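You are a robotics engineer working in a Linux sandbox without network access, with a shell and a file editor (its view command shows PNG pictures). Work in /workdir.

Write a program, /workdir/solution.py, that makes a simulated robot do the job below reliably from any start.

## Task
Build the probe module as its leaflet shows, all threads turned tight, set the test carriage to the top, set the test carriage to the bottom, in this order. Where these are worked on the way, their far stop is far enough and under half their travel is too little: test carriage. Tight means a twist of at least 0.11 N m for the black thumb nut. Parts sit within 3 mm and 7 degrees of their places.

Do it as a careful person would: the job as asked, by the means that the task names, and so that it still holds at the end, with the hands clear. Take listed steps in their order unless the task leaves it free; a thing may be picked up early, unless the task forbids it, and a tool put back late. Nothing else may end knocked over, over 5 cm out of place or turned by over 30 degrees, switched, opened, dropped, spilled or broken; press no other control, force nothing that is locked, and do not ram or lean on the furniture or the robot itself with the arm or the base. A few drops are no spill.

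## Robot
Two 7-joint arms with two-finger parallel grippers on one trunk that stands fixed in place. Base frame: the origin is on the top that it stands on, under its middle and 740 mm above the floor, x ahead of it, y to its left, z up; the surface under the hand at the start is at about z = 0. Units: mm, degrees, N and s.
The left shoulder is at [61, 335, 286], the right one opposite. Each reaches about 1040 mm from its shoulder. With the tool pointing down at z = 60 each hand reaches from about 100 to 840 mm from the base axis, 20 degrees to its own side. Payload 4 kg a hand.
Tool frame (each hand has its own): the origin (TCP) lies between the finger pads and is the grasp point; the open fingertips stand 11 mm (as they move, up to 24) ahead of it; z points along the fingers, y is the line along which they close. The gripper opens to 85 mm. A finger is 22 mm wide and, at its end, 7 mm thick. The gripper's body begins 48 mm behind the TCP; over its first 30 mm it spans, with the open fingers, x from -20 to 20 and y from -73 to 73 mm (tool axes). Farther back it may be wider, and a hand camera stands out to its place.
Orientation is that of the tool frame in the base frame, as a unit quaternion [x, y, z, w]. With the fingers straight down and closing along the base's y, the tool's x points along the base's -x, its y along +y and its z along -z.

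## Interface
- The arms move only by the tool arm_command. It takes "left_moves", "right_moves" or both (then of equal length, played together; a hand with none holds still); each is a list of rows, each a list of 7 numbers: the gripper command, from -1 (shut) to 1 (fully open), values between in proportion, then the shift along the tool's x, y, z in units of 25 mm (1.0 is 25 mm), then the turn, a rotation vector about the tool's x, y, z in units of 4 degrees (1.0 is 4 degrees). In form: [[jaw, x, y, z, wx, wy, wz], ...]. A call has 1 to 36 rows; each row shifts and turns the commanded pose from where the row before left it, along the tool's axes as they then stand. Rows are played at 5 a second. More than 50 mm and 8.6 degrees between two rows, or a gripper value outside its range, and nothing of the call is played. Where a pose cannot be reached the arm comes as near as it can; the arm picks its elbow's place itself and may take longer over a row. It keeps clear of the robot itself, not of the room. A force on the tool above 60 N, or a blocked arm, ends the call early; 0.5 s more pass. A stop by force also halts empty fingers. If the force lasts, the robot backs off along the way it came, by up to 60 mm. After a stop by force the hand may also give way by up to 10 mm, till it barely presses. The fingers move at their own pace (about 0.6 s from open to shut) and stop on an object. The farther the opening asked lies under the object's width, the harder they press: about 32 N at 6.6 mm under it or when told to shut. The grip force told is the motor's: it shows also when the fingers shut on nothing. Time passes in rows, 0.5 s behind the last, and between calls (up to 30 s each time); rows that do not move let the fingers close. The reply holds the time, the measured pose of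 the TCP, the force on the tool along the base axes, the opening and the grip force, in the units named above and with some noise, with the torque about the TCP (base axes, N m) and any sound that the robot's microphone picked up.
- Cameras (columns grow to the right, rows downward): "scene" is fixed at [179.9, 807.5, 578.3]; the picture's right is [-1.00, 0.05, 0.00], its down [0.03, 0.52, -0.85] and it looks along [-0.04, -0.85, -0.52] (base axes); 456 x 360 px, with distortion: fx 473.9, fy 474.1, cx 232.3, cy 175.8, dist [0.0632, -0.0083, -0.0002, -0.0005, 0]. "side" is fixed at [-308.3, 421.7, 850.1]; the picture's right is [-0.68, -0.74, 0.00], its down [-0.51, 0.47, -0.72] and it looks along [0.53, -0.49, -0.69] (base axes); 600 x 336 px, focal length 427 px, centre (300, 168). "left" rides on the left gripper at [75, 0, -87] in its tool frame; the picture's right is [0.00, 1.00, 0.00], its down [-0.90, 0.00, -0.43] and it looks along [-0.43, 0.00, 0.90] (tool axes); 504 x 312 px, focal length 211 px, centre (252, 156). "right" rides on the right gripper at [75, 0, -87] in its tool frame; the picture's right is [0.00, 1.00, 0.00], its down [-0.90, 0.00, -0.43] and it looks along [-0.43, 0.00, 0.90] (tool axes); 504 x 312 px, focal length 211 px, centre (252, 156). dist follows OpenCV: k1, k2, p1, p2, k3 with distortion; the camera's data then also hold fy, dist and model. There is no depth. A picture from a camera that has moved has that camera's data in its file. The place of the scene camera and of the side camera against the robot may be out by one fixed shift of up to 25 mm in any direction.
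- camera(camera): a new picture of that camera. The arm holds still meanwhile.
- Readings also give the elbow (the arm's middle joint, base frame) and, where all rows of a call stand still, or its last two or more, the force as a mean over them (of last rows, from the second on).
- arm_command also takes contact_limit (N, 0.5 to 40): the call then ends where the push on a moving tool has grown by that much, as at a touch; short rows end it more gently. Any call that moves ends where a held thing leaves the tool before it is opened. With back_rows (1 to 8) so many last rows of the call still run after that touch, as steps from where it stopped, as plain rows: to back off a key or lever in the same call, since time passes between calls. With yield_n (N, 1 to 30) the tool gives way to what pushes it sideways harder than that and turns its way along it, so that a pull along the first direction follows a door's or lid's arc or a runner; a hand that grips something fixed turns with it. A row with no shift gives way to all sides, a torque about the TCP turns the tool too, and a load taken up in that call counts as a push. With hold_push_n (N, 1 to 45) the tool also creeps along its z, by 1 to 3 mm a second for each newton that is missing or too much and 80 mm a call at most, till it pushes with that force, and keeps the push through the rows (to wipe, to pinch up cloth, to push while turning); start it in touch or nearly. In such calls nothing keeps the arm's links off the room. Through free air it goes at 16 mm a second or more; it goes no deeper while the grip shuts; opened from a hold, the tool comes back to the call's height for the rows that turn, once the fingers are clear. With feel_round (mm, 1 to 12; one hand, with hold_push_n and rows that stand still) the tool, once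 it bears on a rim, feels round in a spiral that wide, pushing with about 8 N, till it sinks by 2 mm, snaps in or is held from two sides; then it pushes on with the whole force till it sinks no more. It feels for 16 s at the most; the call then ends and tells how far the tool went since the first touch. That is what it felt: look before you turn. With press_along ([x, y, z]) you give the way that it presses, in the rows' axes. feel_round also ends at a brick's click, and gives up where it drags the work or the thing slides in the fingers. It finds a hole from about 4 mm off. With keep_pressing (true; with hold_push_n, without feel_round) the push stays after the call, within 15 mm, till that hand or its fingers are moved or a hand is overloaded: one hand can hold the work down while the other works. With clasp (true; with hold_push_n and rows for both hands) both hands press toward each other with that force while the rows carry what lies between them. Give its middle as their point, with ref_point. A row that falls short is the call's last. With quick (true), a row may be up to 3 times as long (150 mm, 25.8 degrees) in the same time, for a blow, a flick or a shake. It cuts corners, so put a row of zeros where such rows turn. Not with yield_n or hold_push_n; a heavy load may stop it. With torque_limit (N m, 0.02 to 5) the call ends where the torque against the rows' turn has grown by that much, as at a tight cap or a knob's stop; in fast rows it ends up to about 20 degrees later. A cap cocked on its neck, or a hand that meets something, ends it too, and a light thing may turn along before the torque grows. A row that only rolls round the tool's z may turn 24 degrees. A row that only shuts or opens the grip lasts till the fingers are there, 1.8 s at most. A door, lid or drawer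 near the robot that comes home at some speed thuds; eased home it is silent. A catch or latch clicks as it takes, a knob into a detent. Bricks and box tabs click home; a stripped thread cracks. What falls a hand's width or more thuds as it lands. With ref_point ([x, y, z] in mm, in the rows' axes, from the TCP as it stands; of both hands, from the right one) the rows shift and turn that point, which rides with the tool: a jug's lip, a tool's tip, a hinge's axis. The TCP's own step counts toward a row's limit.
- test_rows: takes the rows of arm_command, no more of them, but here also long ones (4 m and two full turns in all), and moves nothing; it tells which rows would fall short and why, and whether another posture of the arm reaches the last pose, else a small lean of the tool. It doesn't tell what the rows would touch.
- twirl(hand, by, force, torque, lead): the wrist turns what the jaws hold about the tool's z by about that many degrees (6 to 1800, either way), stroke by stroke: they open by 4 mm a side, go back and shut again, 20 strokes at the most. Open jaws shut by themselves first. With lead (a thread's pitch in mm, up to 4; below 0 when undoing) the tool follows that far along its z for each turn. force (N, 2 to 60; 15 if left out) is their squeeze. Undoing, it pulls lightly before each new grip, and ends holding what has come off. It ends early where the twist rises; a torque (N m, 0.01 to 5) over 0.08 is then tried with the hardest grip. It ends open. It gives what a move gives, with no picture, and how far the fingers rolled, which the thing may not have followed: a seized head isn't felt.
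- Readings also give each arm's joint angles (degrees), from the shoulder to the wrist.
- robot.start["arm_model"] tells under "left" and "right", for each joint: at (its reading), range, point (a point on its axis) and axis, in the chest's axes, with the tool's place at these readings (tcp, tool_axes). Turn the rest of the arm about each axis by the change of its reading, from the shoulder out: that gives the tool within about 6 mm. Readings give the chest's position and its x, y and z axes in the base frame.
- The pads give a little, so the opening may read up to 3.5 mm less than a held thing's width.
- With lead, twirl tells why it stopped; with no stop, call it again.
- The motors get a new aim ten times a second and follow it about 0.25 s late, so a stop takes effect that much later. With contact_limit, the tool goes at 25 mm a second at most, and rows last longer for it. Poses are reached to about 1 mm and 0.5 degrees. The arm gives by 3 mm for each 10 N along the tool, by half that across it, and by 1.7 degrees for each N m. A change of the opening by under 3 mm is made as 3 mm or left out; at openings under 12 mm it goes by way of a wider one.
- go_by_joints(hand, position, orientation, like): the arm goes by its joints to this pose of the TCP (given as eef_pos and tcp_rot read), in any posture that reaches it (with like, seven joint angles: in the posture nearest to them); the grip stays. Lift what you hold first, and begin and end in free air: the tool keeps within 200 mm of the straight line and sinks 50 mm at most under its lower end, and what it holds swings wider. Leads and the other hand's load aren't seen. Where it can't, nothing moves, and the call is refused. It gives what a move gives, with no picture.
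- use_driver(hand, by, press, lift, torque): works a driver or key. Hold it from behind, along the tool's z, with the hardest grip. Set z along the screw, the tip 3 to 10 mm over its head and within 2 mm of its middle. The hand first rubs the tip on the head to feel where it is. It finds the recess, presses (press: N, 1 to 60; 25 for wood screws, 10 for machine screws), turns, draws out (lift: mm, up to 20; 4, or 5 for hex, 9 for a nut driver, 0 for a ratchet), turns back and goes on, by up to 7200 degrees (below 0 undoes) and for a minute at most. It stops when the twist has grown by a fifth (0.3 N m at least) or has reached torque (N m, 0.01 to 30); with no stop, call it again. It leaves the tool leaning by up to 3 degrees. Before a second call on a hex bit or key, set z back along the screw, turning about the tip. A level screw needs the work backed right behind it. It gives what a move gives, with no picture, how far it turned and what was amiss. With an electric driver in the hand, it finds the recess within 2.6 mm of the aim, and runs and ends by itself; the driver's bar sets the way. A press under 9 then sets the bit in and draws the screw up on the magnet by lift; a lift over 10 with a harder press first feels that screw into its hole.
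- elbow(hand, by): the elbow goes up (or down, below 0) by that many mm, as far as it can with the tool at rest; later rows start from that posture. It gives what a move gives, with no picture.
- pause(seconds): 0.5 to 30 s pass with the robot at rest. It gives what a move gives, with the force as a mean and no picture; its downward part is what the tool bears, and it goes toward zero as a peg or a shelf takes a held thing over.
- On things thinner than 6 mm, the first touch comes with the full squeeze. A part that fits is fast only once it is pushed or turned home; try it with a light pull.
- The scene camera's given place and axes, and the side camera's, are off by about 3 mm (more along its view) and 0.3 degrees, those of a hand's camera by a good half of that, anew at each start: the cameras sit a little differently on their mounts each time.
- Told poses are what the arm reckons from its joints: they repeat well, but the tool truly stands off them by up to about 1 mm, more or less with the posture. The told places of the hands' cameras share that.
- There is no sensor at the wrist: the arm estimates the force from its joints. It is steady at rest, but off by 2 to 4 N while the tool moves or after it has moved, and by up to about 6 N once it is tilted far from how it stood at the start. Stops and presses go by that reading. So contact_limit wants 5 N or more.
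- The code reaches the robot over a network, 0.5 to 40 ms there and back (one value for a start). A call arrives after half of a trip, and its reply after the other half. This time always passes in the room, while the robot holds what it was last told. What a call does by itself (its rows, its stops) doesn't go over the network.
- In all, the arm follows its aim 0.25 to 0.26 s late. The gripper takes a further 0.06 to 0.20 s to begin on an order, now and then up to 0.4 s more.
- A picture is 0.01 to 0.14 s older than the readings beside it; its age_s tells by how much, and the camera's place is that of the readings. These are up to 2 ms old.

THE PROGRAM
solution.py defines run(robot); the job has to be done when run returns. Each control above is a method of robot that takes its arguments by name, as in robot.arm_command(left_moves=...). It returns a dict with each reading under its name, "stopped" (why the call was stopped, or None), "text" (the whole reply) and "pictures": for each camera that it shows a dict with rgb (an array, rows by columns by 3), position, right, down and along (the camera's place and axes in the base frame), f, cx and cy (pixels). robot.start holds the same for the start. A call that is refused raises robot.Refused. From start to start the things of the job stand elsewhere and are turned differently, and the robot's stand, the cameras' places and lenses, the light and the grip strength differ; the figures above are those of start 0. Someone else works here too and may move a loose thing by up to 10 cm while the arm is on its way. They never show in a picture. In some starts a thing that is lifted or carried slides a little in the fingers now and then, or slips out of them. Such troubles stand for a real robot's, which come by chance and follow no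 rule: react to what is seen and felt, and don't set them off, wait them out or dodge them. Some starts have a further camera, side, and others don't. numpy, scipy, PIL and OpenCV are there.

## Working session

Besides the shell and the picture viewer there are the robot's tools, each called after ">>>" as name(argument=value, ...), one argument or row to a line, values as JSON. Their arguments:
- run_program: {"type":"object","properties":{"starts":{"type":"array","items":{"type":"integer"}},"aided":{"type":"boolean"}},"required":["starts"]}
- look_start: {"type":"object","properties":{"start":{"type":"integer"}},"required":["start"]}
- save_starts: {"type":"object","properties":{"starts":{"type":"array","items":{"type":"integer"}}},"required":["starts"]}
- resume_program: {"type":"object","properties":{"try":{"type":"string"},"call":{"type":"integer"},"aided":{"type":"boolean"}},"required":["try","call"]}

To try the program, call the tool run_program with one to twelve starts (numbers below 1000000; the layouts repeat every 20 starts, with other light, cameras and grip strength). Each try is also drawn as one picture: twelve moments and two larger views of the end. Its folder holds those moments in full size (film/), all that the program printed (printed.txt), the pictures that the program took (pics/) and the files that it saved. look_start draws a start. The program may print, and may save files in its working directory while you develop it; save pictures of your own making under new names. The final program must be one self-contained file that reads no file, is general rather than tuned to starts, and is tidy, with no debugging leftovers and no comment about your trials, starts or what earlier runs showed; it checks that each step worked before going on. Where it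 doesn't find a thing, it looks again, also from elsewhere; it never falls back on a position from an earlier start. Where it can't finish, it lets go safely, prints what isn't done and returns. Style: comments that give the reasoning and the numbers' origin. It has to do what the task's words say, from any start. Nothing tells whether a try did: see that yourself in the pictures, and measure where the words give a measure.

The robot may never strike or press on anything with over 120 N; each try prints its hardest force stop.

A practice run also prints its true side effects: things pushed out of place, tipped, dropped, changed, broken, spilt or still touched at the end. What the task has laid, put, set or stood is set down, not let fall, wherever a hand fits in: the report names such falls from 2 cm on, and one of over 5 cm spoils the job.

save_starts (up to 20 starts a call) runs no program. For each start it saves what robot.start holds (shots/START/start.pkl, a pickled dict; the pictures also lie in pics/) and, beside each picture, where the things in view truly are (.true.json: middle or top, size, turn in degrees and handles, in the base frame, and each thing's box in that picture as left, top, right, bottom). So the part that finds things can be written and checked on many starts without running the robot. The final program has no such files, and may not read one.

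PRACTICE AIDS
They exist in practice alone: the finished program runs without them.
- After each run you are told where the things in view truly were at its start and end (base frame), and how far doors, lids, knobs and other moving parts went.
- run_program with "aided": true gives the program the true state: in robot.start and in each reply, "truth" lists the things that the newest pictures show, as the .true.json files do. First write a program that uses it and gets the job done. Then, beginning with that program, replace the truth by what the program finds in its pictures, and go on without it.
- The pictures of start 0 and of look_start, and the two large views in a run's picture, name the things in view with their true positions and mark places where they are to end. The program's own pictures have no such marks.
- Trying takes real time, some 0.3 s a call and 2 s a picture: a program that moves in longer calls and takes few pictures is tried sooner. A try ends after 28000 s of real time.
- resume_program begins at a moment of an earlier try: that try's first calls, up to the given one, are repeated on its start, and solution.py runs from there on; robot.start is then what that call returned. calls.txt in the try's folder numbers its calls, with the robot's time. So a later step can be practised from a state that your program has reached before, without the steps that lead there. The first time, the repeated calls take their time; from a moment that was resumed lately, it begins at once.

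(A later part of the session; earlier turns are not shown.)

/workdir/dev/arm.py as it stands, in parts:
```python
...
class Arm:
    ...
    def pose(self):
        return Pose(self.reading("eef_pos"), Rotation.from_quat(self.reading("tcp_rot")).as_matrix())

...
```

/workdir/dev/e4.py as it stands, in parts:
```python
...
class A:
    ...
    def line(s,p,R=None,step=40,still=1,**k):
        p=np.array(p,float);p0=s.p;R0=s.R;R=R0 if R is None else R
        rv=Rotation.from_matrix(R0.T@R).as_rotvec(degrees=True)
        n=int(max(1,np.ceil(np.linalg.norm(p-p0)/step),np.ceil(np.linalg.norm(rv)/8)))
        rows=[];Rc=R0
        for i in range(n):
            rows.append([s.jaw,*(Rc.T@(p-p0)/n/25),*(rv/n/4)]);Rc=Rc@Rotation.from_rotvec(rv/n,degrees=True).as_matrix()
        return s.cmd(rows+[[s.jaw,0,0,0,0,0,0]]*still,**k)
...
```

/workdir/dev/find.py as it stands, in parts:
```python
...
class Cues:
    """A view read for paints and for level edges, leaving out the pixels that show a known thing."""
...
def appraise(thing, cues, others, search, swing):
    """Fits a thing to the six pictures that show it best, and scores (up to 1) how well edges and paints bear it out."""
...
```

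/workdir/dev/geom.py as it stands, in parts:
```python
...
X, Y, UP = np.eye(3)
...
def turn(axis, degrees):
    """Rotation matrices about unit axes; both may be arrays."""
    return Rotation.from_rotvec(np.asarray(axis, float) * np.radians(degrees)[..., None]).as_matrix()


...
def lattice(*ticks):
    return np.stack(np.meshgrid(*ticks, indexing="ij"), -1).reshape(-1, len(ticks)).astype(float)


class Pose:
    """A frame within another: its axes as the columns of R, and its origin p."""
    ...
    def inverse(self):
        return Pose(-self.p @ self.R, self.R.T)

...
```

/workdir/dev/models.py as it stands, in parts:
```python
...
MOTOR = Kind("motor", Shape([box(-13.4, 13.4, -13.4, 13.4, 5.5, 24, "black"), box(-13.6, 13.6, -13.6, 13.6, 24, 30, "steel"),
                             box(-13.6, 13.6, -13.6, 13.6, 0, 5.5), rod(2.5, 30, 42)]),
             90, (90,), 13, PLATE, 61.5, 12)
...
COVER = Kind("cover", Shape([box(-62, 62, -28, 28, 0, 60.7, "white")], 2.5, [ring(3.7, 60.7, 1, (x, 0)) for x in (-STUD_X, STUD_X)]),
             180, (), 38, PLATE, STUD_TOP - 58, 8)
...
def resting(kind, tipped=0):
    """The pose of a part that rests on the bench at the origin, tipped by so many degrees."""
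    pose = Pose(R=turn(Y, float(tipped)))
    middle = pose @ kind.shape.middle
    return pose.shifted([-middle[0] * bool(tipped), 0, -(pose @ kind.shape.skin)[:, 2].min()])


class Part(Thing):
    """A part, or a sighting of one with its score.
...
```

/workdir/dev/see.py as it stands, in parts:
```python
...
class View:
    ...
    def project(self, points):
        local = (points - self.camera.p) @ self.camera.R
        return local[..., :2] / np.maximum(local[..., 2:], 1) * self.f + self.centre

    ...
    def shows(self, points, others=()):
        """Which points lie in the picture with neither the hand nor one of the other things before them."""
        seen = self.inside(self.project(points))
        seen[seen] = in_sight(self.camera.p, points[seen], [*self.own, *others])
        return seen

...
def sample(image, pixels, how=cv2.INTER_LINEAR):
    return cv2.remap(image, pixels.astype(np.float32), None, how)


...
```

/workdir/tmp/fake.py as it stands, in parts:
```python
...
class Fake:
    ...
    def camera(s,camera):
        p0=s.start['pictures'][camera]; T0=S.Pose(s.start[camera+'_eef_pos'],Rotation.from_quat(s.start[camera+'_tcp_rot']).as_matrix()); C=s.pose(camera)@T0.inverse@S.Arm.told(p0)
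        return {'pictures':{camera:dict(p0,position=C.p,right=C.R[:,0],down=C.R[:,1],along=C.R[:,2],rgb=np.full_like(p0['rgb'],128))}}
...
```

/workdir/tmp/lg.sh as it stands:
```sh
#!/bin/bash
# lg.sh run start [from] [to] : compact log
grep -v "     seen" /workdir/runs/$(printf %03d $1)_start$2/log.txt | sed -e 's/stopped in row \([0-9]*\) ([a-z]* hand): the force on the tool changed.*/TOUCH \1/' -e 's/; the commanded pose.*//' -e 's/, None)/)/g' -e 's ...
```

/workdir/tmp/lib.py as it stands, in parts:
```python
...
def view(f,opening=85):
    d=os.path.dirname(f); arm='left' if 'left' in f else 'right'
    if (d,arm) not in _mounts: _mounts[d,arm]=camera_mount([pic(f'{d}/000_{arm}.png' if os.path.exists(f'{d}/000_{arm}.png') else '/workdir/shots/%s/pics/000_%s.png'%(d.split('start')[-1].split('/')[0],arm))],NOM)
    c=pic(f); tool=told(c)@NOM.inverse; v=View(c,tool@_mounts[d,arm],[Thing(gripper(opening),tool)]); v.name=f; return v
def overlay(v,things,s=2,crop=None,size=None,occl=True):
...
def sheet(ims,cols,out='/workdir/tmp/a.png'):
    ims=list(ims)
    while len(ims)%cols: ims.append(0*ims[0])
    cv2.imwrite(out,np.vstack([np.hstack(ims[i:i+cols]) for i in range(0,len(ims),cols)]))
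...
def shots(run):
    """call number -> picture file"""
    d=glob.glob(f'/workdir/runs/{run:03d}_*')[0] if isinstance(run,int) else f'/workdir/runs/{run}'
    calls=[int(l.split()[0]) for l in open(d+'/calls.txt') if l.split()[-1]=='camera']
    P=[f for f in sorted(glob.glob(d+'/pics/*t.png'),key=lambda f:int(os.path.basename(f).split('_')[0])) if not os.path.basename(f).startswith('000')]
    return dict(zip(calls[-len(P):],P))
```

View /workdir/runs/046_start69/film.png

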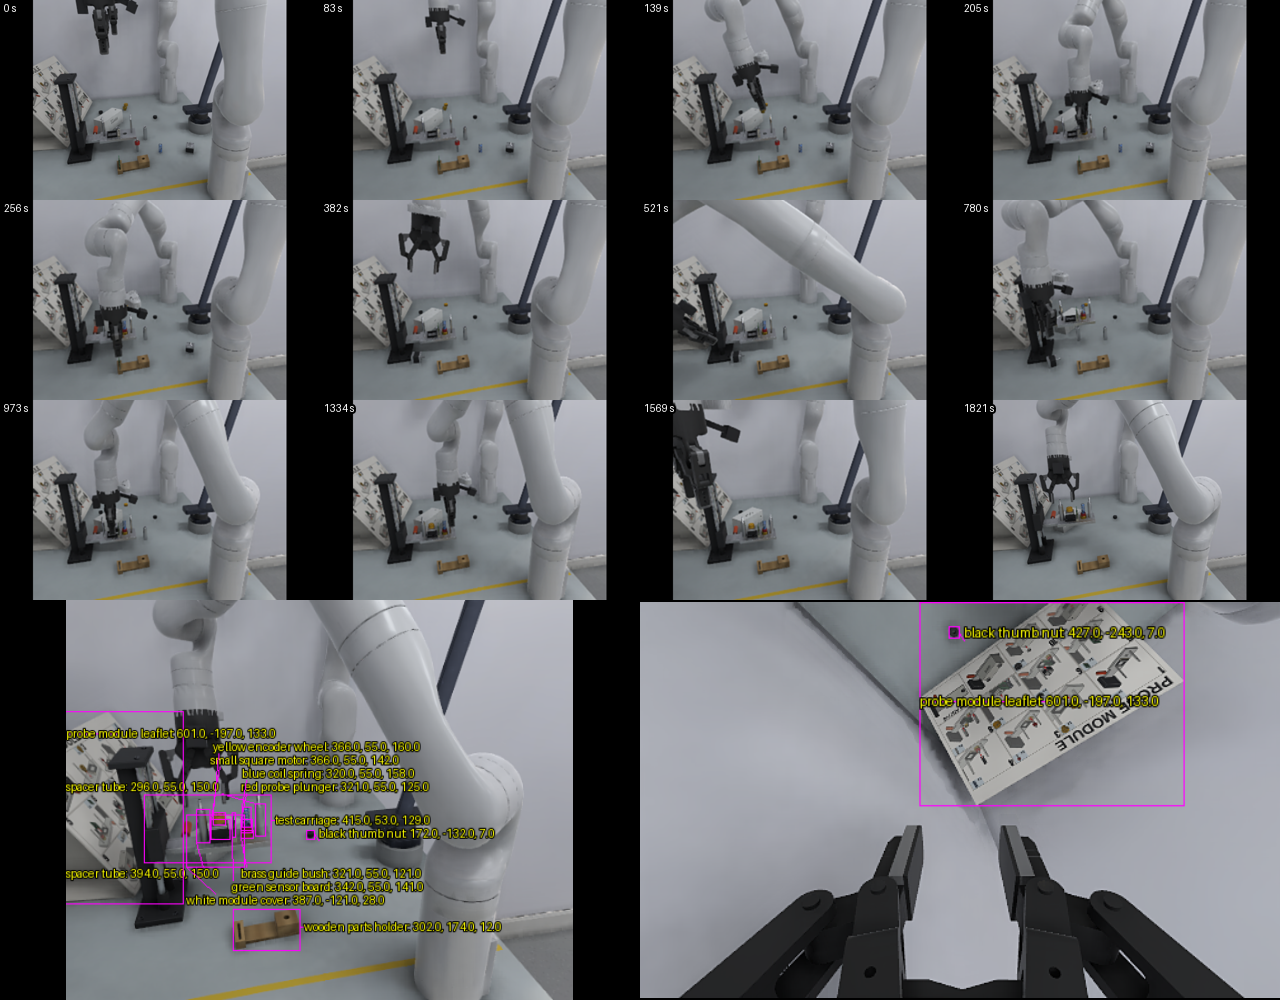

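```bash
cd /workdir && W=200 tmp/lg.sh 46 69 | grep -v "head pan\|stops so far: [0-9]*$" | sed -n '/^133[5-9]#/,/^138[0-9]#/p;/^134[0-9]#/,/^1356#/p' | uniq | head -24; echo ....; W=180 tmp/lg.sh 46 69 | grep -v "head pan\|stops so far: [0-9]*$" | sed -n '/^326#/,/^98[0-9]#/p' | grep -v "INSPECT\|in hand\| ease \|stand \|truth\|back off\|\] grip " | head -60; W=160 tmp/lg.sh 46 68 | tail -22 | grep "moved\|truth\|resync\|stand"
```

```text
1339#649] CHECK spacer tube [-0.7 0. -0.5] 0.55 0.55 else [-0.7 0. 21.5] 0.09 [0.7 0.2 0.1] left 30 [295.1 55.5 84. ] [([296, 55, 84], 0, 20.0)]
1339#649] STEP 3
1339#649] PLAN cover [381.9 -106.7 30.3] 0 53 0.61 left yaw 53 lean 0 open 70 cost 1.0 tipped None [53. 38. -0. 77. -0. 65. 74.] [([382, -107, 30], 0, -37.0)]
1343#652] PLAN cover [381.9 -107.1 30.3] 0 53 0.96 left yaw 53 lean 0 open 70 cost 0.7 tipped None [53. 38. -0. 77. -0. 65. 74.] [([382, -107, 30], 0, -37.0)]
1345#654] near 0.92 [0.01] [0.96] [382.1 -106.8 30.3] 0.0 53.0 [([382, -107, 30], 0, -37.0)]
1350#657] shut 56.0 35.3 [-0.3 -0.1 0. ] [2.1 1.4 0. ]
1350#658] in hand 0.85 [-0.2 -0.1 0. ] 0.0 0.86 [-0.2 0.1 1. ] 0.2 0.89 w 56.0 true [([0. , -0.67, 0.93], 0)]
1350#658] grip [-0.2 -0.1 0. ]
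1350#658] way out 2 [0. 0. 122.] 16.0
1353#660] > arm_command stopped in row 3 (left hand): the held thing left the tool
1354#660] TROUBLE the cover fell
1355#662] back off [[382., -106., 180.]]
1356#663] INSPECT [382. -106. 10.] left 60 0 4.9
1359#666] INSPECT [382. -106. 10.] left 0 40 8.3
1364#670] INSPECT [382. -106. 10.] left 180 20 9.3
1372#674] INSPECT [382. -106. 10.] left -90 20 7.7
1378#678] FOUND cover [1.4 -0.7 83. ] 0 0 0.02 foot 52.2 level 0 next 0 [345.9 54.5 83. ] [([311, -132, 28], 90, -33.0)]
1378#678] INSPECT [309. 55. 0.] left 90 40 9.5
1417#682] INSPECT [389. 55. 0.] left 90 40 6.5
1420#685] INSPECT [310. -160. 0.] left 60 0 5.1
1425#688] PLAN cover [312.3 -133.1 30.3] 0 47 0.48 left yaw 47 lean 0 open 70 cost 1.2 tipped None [61. 36. -0. 81. -0. 64. 71.] [([311, -132, 28], 90, -33.0)]
1428#691] PLAN cover [311.7 -133. 30.3] 0 47 0.48 left yaw 47 lean 0 open 70 cost 0.8 tipped None [61. 36. -0. 81. 0. 64. 71.] [([311, -132, 28], 90, -33.0)]
1430#693] near 0.45 [0.] [0.49] [311.6 -133.1 30.3] 0.0 47.3 [([311, -132, 28], 90, -33.0)]
1435#696] shut 60.3 35.6 [-0.1 0.2 0.2] [-1. -0.6 -0.4]
....
326#181] FOUND motor [69.1 62.9 15.6] 93 174 0.54 foot 1.6 level 1 next 0.36 [413.4 118.2 15.6] [([415, 119, 14], 90, -5.0)]
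326#181] ends 508 521 []
360#185] CHECK spring [-0.7 0. 0. ] 0.45 0.45 else [-0.7 0. 9. ] 0.17 [-0.5 -0.9 0.2] right -90 [321. 54.4 92.3] [([320, 55, 92], 0, -167.0)]
360#185] STEP 8
363#188] CHECK sensor board [0. 0. -0.5] 0.57 0.51 else [-0.7 0. 3. ] 0.3 [0.3 -1.2 0.1] right -90 [342.2 54.4 75.3] [([342, 55, 75], 0, -90.0)]
363#188] STEP 7
363#188] PLAN motor [425.6 116.9 13.6] 90 -6 0.54 left yaw 84 lean 30 open 56 cost 34.2 tipped 90 [-2. 29. 0. 115. -41. 49. 129.] [([415, 119, 14], 90, -5.0)]
411#204] FOUND motor [69.2 63.2 15.2] 90 174 0.58 foot 1.4 level 1 next 0.52 [413.5 118.5 15.2] [([415, 119, 14], 90, -5.0)]
411#204] ends 549 560 []
411#204] PLAN motor [425.7 117.2 13.6] 90 -6 0.58 left yaw -96 lean 25 open 56 cost 26.7 tipped 90 [3. 26. 0. 115. -36. 46. -61.] [([415, 119, 14], 90, -5.0)]
444#207] PLAN motor [425.7 117.2 13.6] 90 -6 0.58 left yaw -96 lean 25 open 56 cost 27.8 tipped 90 [3. 26. 0. 115. -36. 46. -61.] [([415, 119, 14], 90, -5.0)]
449#209] ends 312 311 []
449#209] near 0.57 [] [0.65] [425.6 116.3 13.6] 90.0 -6.7 [([415, 119, 14], 90, -5.0)]
455#212] shut 34.0 35.6 [-3.2 0.3 3.1] [-6.8 3.9 10.8]
489#230] FOUND motor [71.6 59.2 14.1] 92 178 0.61 foot 0.2 level 1 next 0.53 [415.9 114.5 14.1] [([417, 114, 14], 90, -3.0)]
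489#230] ends 514 542 []
489#230] PLAN motor [428.3 114.2 13.6] 90 -2 0.61 left yaw 88 lean 30 open 56 cost 34.9 tipped 90 [-2. 28. 0. 117. -44. 47. 128.] [([417, 114, 14], 90, -3.0)]
489#230] CARRIAGE (65,) left 90 20 [84. -63.3 65.5] 24 4.5 [52. 48. 0. 62. 12. 86. 35.]
536#241] shut 16.0 [0.7 -0.4 0.1] [3.5 -1.9 -2.6]
541#243] moved 64.8 64.8 [5.1 -2.4 -3.9] 16.0
573#265] FOUND motor [71.5 59.2 14.3] 91 177 0.59 foot 0.2 level 1 next 0.52 [415.8 114.5 14.3] [([417, 114, 14], 90, -3.0)]
573#265] ends 532 533 []
573#265] PLAN motor [428.2 113.9 13.6] 90 -3 0.59 left yaw -93 lean 25 open 56 cost 40.4 tipped 90 [4. 26. 0. 116. -37. 45. -62.] [([417, 114, 14], 90, -3.0)]
607#268] PLAN motor [428.2 113.9 13.6] 90 -3 0.59 left yaw -93 lean 25 open 56 cost 39.9 tipped 90 [4. 26. 0. 116. -37. 45. -62.] [([417, 114, 14], 90, -3.0)]
611#270] ends 300 303 []
611#270] near 0.55 [] [0.64] [428.2 113.2 13.6] 90.0 -2.8 [([417, 114, 14], 90, -3.0)]
617#273] shut 33.6 34.8 [-5.9 0.6 3.4] [-10.8 3.1 13.3]
665#292] FOUND motor [71.4 56.1 15.1] 91 -179 0.53 foot 1.2 level 1 next 0.48 [415.8 111.4 15.1] [([417, 112, 14], 90, 1.0)]
665#292] ends 511 481 []
665#292] PLAN motor [415.8 111.4 13.6] 90 -179 0.53 left yaw -89 lean 25 open 56 cost 50.7 tipped 90 [4. 23. 0. 121. -40. 41. -64.] [([417, 112, 14], 90, 1.0)]
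698#295] PLAN motor [415.8 111.4 13.6] 90 -179 0.53 left yaw -89 lean 25 open 56 cost 50.7 tipped 90 [4. 23. 0. 121. -40. 41. -64.] [([417, 112, 14], 90, 1.0)]
702#297] ends 391 397 []
702#297] near 0.65 [] [0.68] [415.4 111.4 13.6] 90.0 -179.6 [([417, 112, 14], 90, 1.0)]
707#300] shut 42.0 35.7 [1.9 0.9 1.8] [2.1 1.9 6.3]
707#301] way out 3 [-0. 59. 111.] 3.3
707#302] > arm_command stopped in row 10 (left hand): the held thing left the tool
710#302] TROUBLE the motor fell
748#322] FOUND motor [82.4 77.1 15.3] 90 -163 0.57 foot 1.3 level 1 next 0.54 [426.7 132.5 15.3] [([428, 133, 14], 90, 5.0)]
748#322] ends 491 547 []
787#328] CHECK spring [-0.7 0. 0.5] 0.67 0.57 else [0.7 0. 5. ] 0.33 [0.7 -0.6 0.1] right 30 [320. 55.7 156.9] [([320, 55, 157], 0, -167.0)]
787#328] STEP 8
790#331] CHECK sensor board [0. 0. 0.] 0.66 0.62 else [-0.7 0. 3. ] 0.47 [1.4 -0.8 0.1] right 0 [341.2 55.8 139.9] [([342, 55, 140], 0, -90.0)]
790#331] STEP 7
790#331] PLAN motor [438.6 136.1 13.6] 90 18 0.57 right yaw -72 lean 15 open 56 cost 16.0 tipped 90 [59. 59. 0. 42. 11. 89. 47.] [([428, 133, 14], 90, 5.0)]
798#335] PLAN motor [438.6 136.1 13.6] 90 18 0.57 right yaw -72 lean 15 open 56 cost 13.9 tipped 90 [59. 59. 0. 42. 11. 89. 47.] [([428, 133, 14], 90, 5.0)]
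801#337] ends 268 270 []
801#337] near 0.4 [] [0.61] [438.7 133.8 13.6] 90.0 16.7 [([428, 133, 14], 90, 5.0)]
807#340] shut 42.0 35.7 [0.2 0.2 0.8] [1.1 0.8 3.5]
807#341] way out 3 [-3. 35. 118.] 8.4
810#344] ASIDE [267. -65. 26.] 180 15 [43. 27. 0. 114. -13. 51. -33.]
824#348] ASIDE [267. -65. 26.] 180 15 [43. 27. 0. 114. -13. 51. -33.]
829#350] > arm_command TOUCH 10
832#350] down [0.2 -0.4 0.2] [-0.3 2.6 0.4]
836#354] CARRIAGE (0,) right 90 30 [84. -65.7 64.4] 24 4.2 [17. 19. 0. 109. -39. 50. -82.]
847#363] shut 16.0 [1. -0. -0.1] [2.8 3.5 -0.8]
853#365] moved 0.6 0.6 [2.9 2.8 6.7] 16.0
858#371] PLAN motor [264.7 -65.1 13.6] 90 -90 0.42 left yaw 90 lean 25 open 41 cost 17.1 tipped 0 [71. 53. 0. 61. 8. 90. 18.] [([267, -65, 14], 90, -89.0)]
880#375] PLAN motor [264.7 -65.1 13.6] 90 -90 0.42 left yaw 90 lean 30 open 41 cost 10.8 tipped 0 [72. 59. 0. 51. 9. 99. 17.] [([267, -65, 14], 90, -89.0)]
883#377] ends 73 96 []
883#377] near 0.29 [] [0.39] [266. -58.2 13.6] 90.0 91.7 [([267, -65, 14], 90, -89.0)]
878#467] moved 150.0 150.1 [1.8 -4. -16. ] 16.0
878#468] truth [([415, 3, 213], None, None, 150.0)]
884#469] moved 15.6 15.6 [-2.9 -5.2 -5.3] 16.0
884#470] truth [([415, 3, 79], None, None, 16.1)]
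889#474] resync [-0.1 -0.3 -2. ]
889#476] stand [0.4 -0.2 3. ] [346.7 5.1 18.6] -0.07 0.6
889#476] truth [([415, 3, 82], None, None, 18.5)]
904#487] stand [0. 0.3 -0.5] [346.7 5.3 18.1] -0.13 0.63
916#492] moved 150.0 150.2 [-1.4 1.8 -12.3] 16.0
916#493] truth [([415, 3, 213], None, None, 150.0)]
926#495] moved 0.0 -0.4 [-5.2 -1.8 4.7] 16.0
926#496] truth [([415, 3, 63], None, None, -0.0)]
930#501] stand [0.1 0.3 1.2] [346.8 5.6 1.2] -0.12 0.63
930#501] truth [([415, 3, 64], None, None, 1.2)]
```

```bash
cd /workdir/tmp && export OMP_NUM_THREADS=1 OPENBLAS_NUM_THREADS=1 && cat > t105.py <<'EOF'
from lib import *
P=shots('046_start69')
m=Part(MOTOR,Pose([415,119,0],turn(UP,180.))@resting(MOTOR,90)); 
c=Part(COVER,Pose([311,-132,0]))
ims=[overlay(view(P[k],60),[],crop=m,size=300) for k in P if 166<k<183 or 188<k<210][:10]
print([k for k in P if 166<k<183 or 188<k<210][:10],[k for k in P if 662<k<695])
ims+=[overlay(view(P[k],60),[],crop=c,size=300) for k in P if 662<k<695 and k not in(682,685)][:5]
sheet(ims,5)
EOF
python t105.py
```

```text
[169, 173, 177, 181, 191, 194, 198, 204, 207, 209] [666, 670, 674, 678, 682, 685, 688, 691, 693]
```

View /workdir/tmp/a.png

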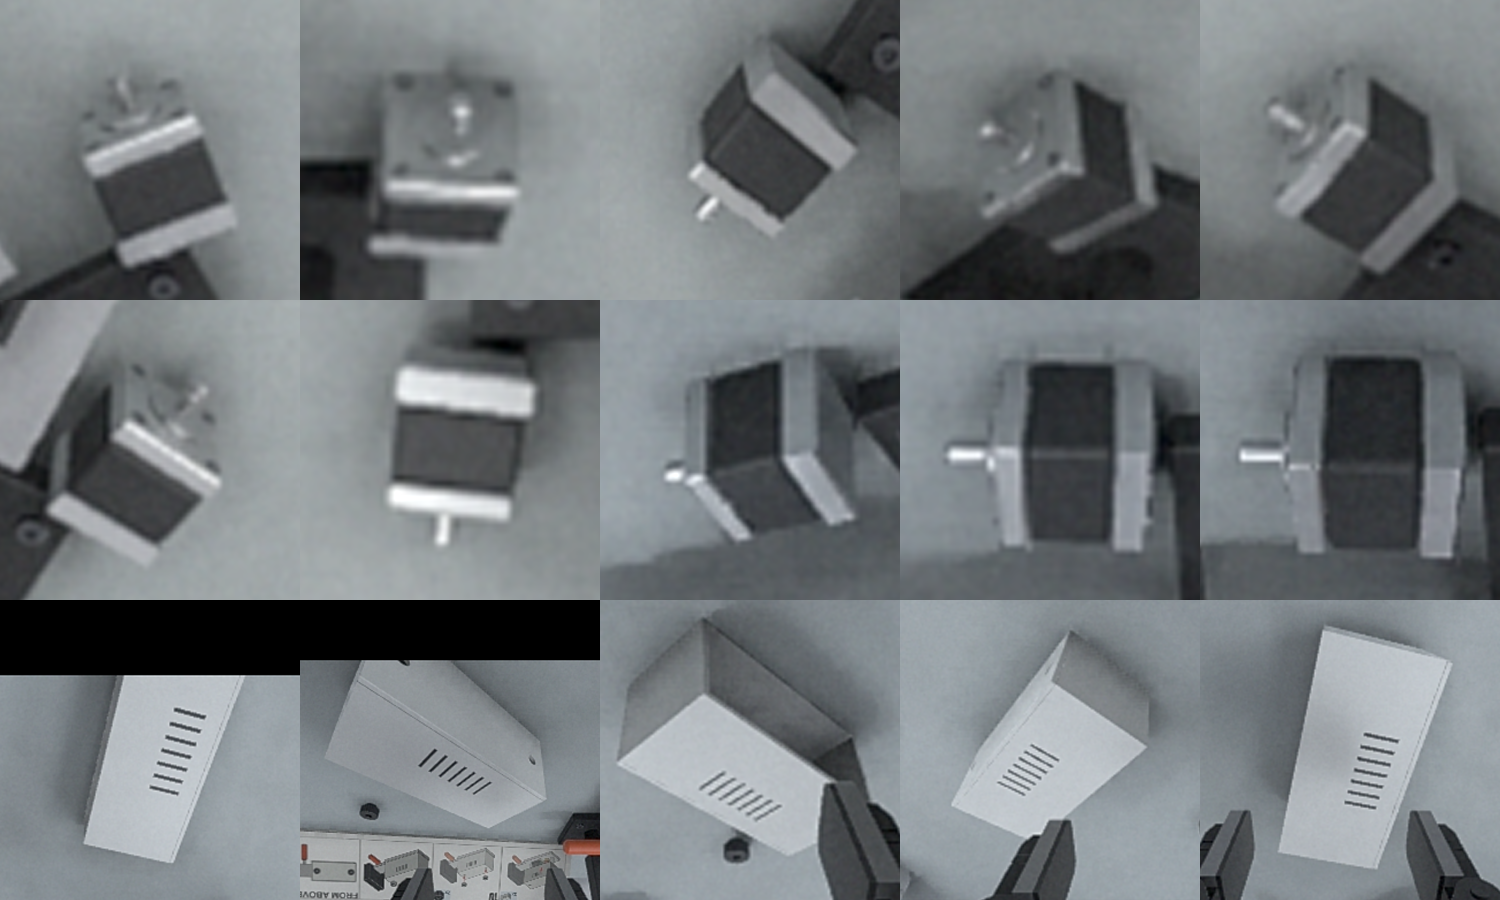

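```bash
cd /workdir && sed -n 80,253p dev/geom.py
```

```text
Solid = namedtuple("Solid", "centre half round bore paint axes")


def box(x0, x1, y0, y1, z0, z1, paint=None, well=None, axes=np.eye(3)):
    """A block; `well` is half the size (x, y) of an opening in its top."""
    low, high = np.array([x0, y0, z0], float), np.array([x1, y1, z1], float)
    return Solid(axes @ (low + high) / 2, np.abs(high - low) / 2, False, well, paint, axes)


def rod(radius, z0, z1, paint=None, at=(0.0, 0.0), bore=None, axes=np.eye(3)):
    """A cylinder along the z of `axes`; `bore` is the radius of a hole through it."""
    centre = axes @ np.array([at[0], at[1], (z0 + z1) / 2])
    return Solid(centre, np.array([radius, radius, abs(z1 - z0) / 2]), True, bore, paint, axes)


def stroke(a, b, spacing):
    """Points along a straight edge, and its direction at each."""
    a, b = np.array(a, float), np.array(b, float)
    count = max(2, round(np.linalg.norm(b - a) / spacing))
    return a + (np.arange(count)[:, None] + 0.5) / count * (b - a), np.tile(unit(b - a), (count, 1))


def ring(radius, z, spacing, at=(0.0, 0.0)):
    """Points along a level circle, and its direction at each."""
    a = np.linspace(0, 2 * np.pi, max(10, round(2 * np.pi * radius / spacing)), endpoint=False)
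    c, s = np.cos(a), np.sin(a)
    return np.stack([at[0] + radius * c, at[1] + radius * s, z + 0 * a], 1), np.stack([-s, c, 0 * a], 1)


def joined(pieces):
    return tuple(np.vstack(column) for column in zip(*pieces))


class Shape:
    """A rigid thing made of blocks and cylinders, in a frame of its own.

    Its edges are sampled every `spacing` mm, and `mesh` is the width of gaps in its walls.
    `marks` are further edges on it and `coats` further solids, which are only there to be seen.
    """

    def __init__(self, solids, spacing=1.5, marks=(), mesh=0.0, coats=()):
        self.solids, self.spacing, self.mesh = [*solids, *coats], spacing, mesh
        self.centre = np.array([s.centre for s in self.solids])
        self.half = np.array([s.half for s in self.solids])
        self.axes = np.array([s.axes for s in self.solids])
        self.round = np.array([s.round for s in self.solids])
        self.creases = joined(self.edges(self.solids, spacing) + list(marks))
        self.skin = joined(self.edges(solids, max(spacing, 5)))[0]
        self.middle = (self.skin.min(0) + self.skin.max(0)) / 2
        self.extent = np.ptp(self.skin, axis=0) / 2 + 1
        self.radius = np.linalg.norm(self.skin - self.middle, axis=1).max()

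    @cached_property
    def kernels(self):
        """A few points within each painted solid."""
        points = []
        for s in self.solids:
            if s.paint:
                counts = np.clip(np.round(np.sqrt(s.half / 2)), 1, 6)
                points.append(s.centre + lattice(*[(2 * np.arange(n) + 1) / n - 1 for n in counts]) * s.half @ s.axes.T)
        return np.vstack(points)

    def paints(self, eye):
        """Those of these points at which an eye sees a paint, each with that paint."""
        first = [self.solids[i].paint for i in self.hit(eye, self.kernels).argmin(1)]
        return [(point, paint) for point, paint in zip(self.kernels, first) if paint]

    @staticmethod
    def edges(solids, spacing):
        found = []
        for s in solids:
            x, y, z = s.half
            if s.round:
                pieces = [ring(r, h, spacing) for r in (x, s.bore) if r for h in {-z, z}]
            else:
                loops = [(x, y, -z), (x, y, z)] + ([(*s.bore, z)] if s.bore else [])
                around = [(1, 1), (-1, 1), (-1, -1), (1, -1)]
                pieces = [stroke((i * x, j * y, -z), (i * x, j * y, z), spacing) for i, j in around]
                pieces += [stroke((i * a, j * b, h), (k * a, m * b, h), spacing)
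                           for a, b, h in loops for (i, j), (k, m) in zip(around, around[1:] + around[:1])]
            found += [(p @ s.axes.T + s.centre, way @ s.axes.T) for p, way in pieces]
        return found

    def outline(self, eye):
        """The creases, and the lines along which the cylinders turn away from an eye."""
        pieces = [self.creases]
        for s in self.solids:
            if s.round and s.half[2] > 1:
                e = (eye - s.centre) @ s.axes
                grazing = np.arccos(min(1.0, s.half[0] / max(np.hypot(e[0], e[1]), 1e-6)))
                for a in np.arctan2(e[1], e[0]) + np.array([grazing, -grazing]):
                    x, y = s.half[0] * np.cos(a), s.half[0] * np.sin(a)
                    p, way = stroke((x, y, -s.half[2]), (x, y, s.half[2]), self.spacing)
                    pieces.append((p @ s.axes.T + s.centre, way @ s.axes.T))
        return joined(pieces)

    def hit(self, eye, points, grow=-0.1):
        """How far (0 at the eye, 1 at the point) each sight line runs till it meets each solid; inf for a miss."""
        o = np.einsum("mi,mij->mj", eye - self.centre, self.axes)
        d = np.einsum("ni,mij->nmj", points - eye, self.axes, optimize=True) + 1e-9
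        half = np.maximum(self.half + grow, 1e-3)
        a, b = (-half - o) / d, (half - o) / d
        enter, leave = np.minimum(a, b), np.maximum(a, b)
        if self.round.any():
            r = self.round
            dd = (d[:, r, :2] ** 2).sum(-1)
            od = (d[:, r, :2] * o[r, :2]).sum(-1)
            square = od ** 2 - dd * ((o[r, :2] ** 2).sum(-1) - half[r, 0] ** 2)
            root = np.sqrt(np.maximum(square, 0))
            enter[:, r, :2] = np.where(square > 0, (-od - root) / dd, np.inf)[..., None]
            leave[:, r, :2] = ((-od + root) / dd)[..., None]
        enter, leave = enter.max(-1), leave.min(-1)
        return np.where((enter < leave) & (enter > 0), enter, np.inf)

    def distance(self, points, enough=1e6):
        """From each point to the nearest solid, below zero inside one; no more than `enough` is told."""
        flat = points.reshape(-1, 3).T
        near = (np.abs(flat - self.middle[:, None]) < self.extent[:, None] + enough).all(0)
        local = self.axes.transpose(2, 0, 1).reshape(-1, 3) @ flat[:, near]
        x, y, z = np.abs(local.reshape(3, len(self.solids), -1) - np.einsum("mi,mij->jm", self.centre, self.axes)[..., None])
        x[self.round], y[self.round] = np.sqrt(x[self.round] ** 2 + y[self.round] ** 2), -1e6
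        x, y, z = (v - half[:, None] for v, half in zip((x, y, z), self.half.T))
        outside = np.sqrt(np.maximum(x, 0) ** 2 + np.maximum(y, 0) ** 2 + np.maximum(z, 0) ** 2)
        gap = np.full(len(near), float(enough))
        gap[near] = (outside + np.minimum(np.maximum(np.maximum(x, y), z), 0)).min(0, initial=enough)
        return gap.reshape(points.shape[:-1])


class Thing:
    """A shape and where it is believed to be; the pose is None while that is unknown."""

    def __init__(self, shape, pose=None):
        self.shape, self.pose = shape, pose

    @property
    def middle(self):
        return self.pose @ self.shape.middle

    @property
    def foot(self):
        """The height of its lowest point."""
        return (self.pose @ self.shape.skin)[:, 2].min()

    @property
    def aloft(self):
        """Whether it has come to rest on something tall."""
        return bool(self.foot > 28)

    @property
    def leeway(self):
        """How far its height and its two tilts may be off; next to nothing while it rests on the bench."""
        return [0.01] * 3

    def distance(self, points):
        return self.shape.distance(self.pose.inverse @ points)


def clearance(shape, poses, things, enough=16.0):
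    """The gap between a shape at each of some poses and the nearest thing; no more than `enough` is told."""
    if len(poses) > 40:
        return np.concatenate([clearance(shape, poses[i:i + 40], things, enough) for i in range(0, len(poses), 40)])
    p, R = np.array([pose.p for pose in poses]), np.array([pose.R for pose in poses])
    gap = np.full(len(p), enough)
    for thing in things:
        # In the shape's frame, the thing's middle tells whether it can be near at all.
        middles = ((thing.middle - p)[:, None] @ R)[:, 0]
        near = shape.distance(middles) < thing.shape.radius + enough
        if near.any():
            # Two solids come nearest on an edge of one or the other, so each one's edges are tried against the other.
            shift, spin = ((p[near] - thing.pose.p) @ thing.pose.R)[:, None], thing.pose.R.T @ R[near]
            mine = thing.shape.distance(shape.skin @ spin.transpose(0, 2, 1) + shift, enough).min(1)
            theirs = shape.distance((thing.shape.skin - shift) @ spin, enough).min(1)
            gap[near] = np.minimum(gap[near], np.minimum(mine, theirs))
    return gap
```

```bash
cd /workdir/tmp && export OMP_NUM_THREADS=1 OPENBLAS_NUM_THREADS=1 && cat t94.py | head -40; cat > t106.py <<'EOF'
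from lib import *
P=shots('046_start69')
def rect(v,pose,side):
    xs=np.arange(-70,70,.25); zs=np.arange(68,-8,-.25)
    pts=np.stack([*np.meshgrid(xs,zs)],-1); pts=np.stack([pts[...,0],0*pts[...,0]+28*side,pts[...,1]],-1)
    im=sample(v.rgb,v.project(pts@pose.R.T+pose.p),cv2.INTER_CUBIC)[...,::-1].clip(0,255).astype(np.uint8).copy()
    for x in range(-60,61,10): cv2.line(im,((x+70)*4,0),((x+70)*4,10+10*(x==0)),(0,0,255),1)
    for z in range(0,61,10): cv2.line(im,(0,(68-z)*4),(12,(68-z)*4),(0,0,255),1)
    return im
ims=[]
V=[view(P[k],70) for k in(688,691,693)]
for a in(0,180):
    R=turn(UP,47.+a)@turn(X,90.); c=Part(COVER,Pose(np.array([311.6,-133,28])-R@COVER.shape.middle,R))
    print(appraise(c,[Cues(v,[]) for v in V],[],6,4),c.middle,c.pose.z)
    ims.append(rect(V[2],c.pose,1))
# upright cover from both sides
u=Part(COVER,Pose([382,-106.8,0],turn(UP,53.)))
best={}
for k,f in P.items():
    if k>655: break
    v=view(f,40); e=u.pose.inverse@v.camera.p; s=np.sign(e[1]); pts=u.pose@lattice([-50,0,50],[29*s],[20,55])
    if v.shows(pts).all():
        q=(abs(e[1])-28)/np.linalg.norm(e-[0,28*s,40])**3
        if q>best.get(s,(0,))[0]: best[s]=(q,k,v)
print({s:b[1] for s,b in best.items()})
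ims+=[rect(b[2],u.pose,s) for s,b in best.items()]
sheet(ims,2)
EOF
python t106.py
```

```text
# find + plan on all saved falls
import sys,time,glob,pickle
ARGS=sys.argv[1:]; sys.argv=sys.argv[:1]
from plans import *
KINDS={k.name:k for k in (S.BUSH,S.PLUNGER,S.SPRING,S.BOARD,S.MOTOR,S.WHEEL,S.TUBE,S.COVER,S.NUT,S.HOLDER)}
def loadall(pat):
    for f in sorted(glob.glob(f'/workdir/runs/{pat}/falls.pkl')):
        with open(f,'rb') as h:
            while True:
                try: d=pickle.load(h)
                except EOFError: break
                d['run']=f.split('/')[-2]; yield d
def make(d):
    F,job,b=setup(int(d['run'].split('start')[1])%20)
    b.seated=[S.Part(KINDS[k],S.Pose(p,R),.8) for k,p,R in d['seated']]; b.sightings=[S.Part(KINDS[k],S.Pose(p,R),.8) for k,p,R in d['loose']]
    V=[S.View(v['picture'],S.Pose(*v['camera']),[S.Thing(S.gripper(60),S.Pose(*v['tool']))]) for v in d['views']]
    return F,job,b,V
S.true=lambda *a:[]
if __name__=='__main__':
    D=list(loadall(ARGS[0])); sel=eval(ARGS[1]) if len(ARGS)>1 else range(len(D))
    for i in sel:
        if i>=len(D): break
        d=D[i]; F,job,b,V=make(d); k=KINDS[d['kind']]
        T=[t for t in d['truth'] if not any(np.linalg.norm(p.middle-t['centre'])<4 for p in b.seated+b.sightings)]; t=T[0] if T else None
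        t0=time.process_time(); spot=np.array([*d['at'][:2],S.support(d['at'],b.steady,200)+10]); n=len(b.seated); b.find_fallen(k,V,spot); t1=time.process_time()
        p=b.best(k); msg=f"{i} {d['run'][-7:]} {k.name} true {b.stand.inverse@np.array(t['centre']) if t else None} {t['tilt'] if t else ''}"
        if len(b.seated)>n: print(msg,'SEATED',flush=True); continue
        if not p or t and np.linalg.norm(p.middle-t['centre'])>30: print(msg,'not found',flush=True); continue
        plan,tipped=job.plan_pick(p,[x for kk,x in S.STEPS if kk is k][0])
        print(msg,'found',b.stand.inverse@p.middle,round(p.pose.tilt),'%.2f'%p.score,'|',show(plan,tipped),'%.0f+%.0fs'%(t1-t0,time.process_time()-t1),flush=True)
        pickle.dump((p.pose.p,p.pose.R),open(f'/workdir/tmp/fall_{d["run"]}_{i}.pkl','wb'))
0.8724862731799599 [ 310.66 -131.66   28.  ] [ 0.73 -0.68  0.  ]
0.8696901769281348 [ 310.67 -131.64   28.  ] [-0.73  0.68  0.  ]
{np.float64(1.0): 383, np.float64(-1.0): 25}
```

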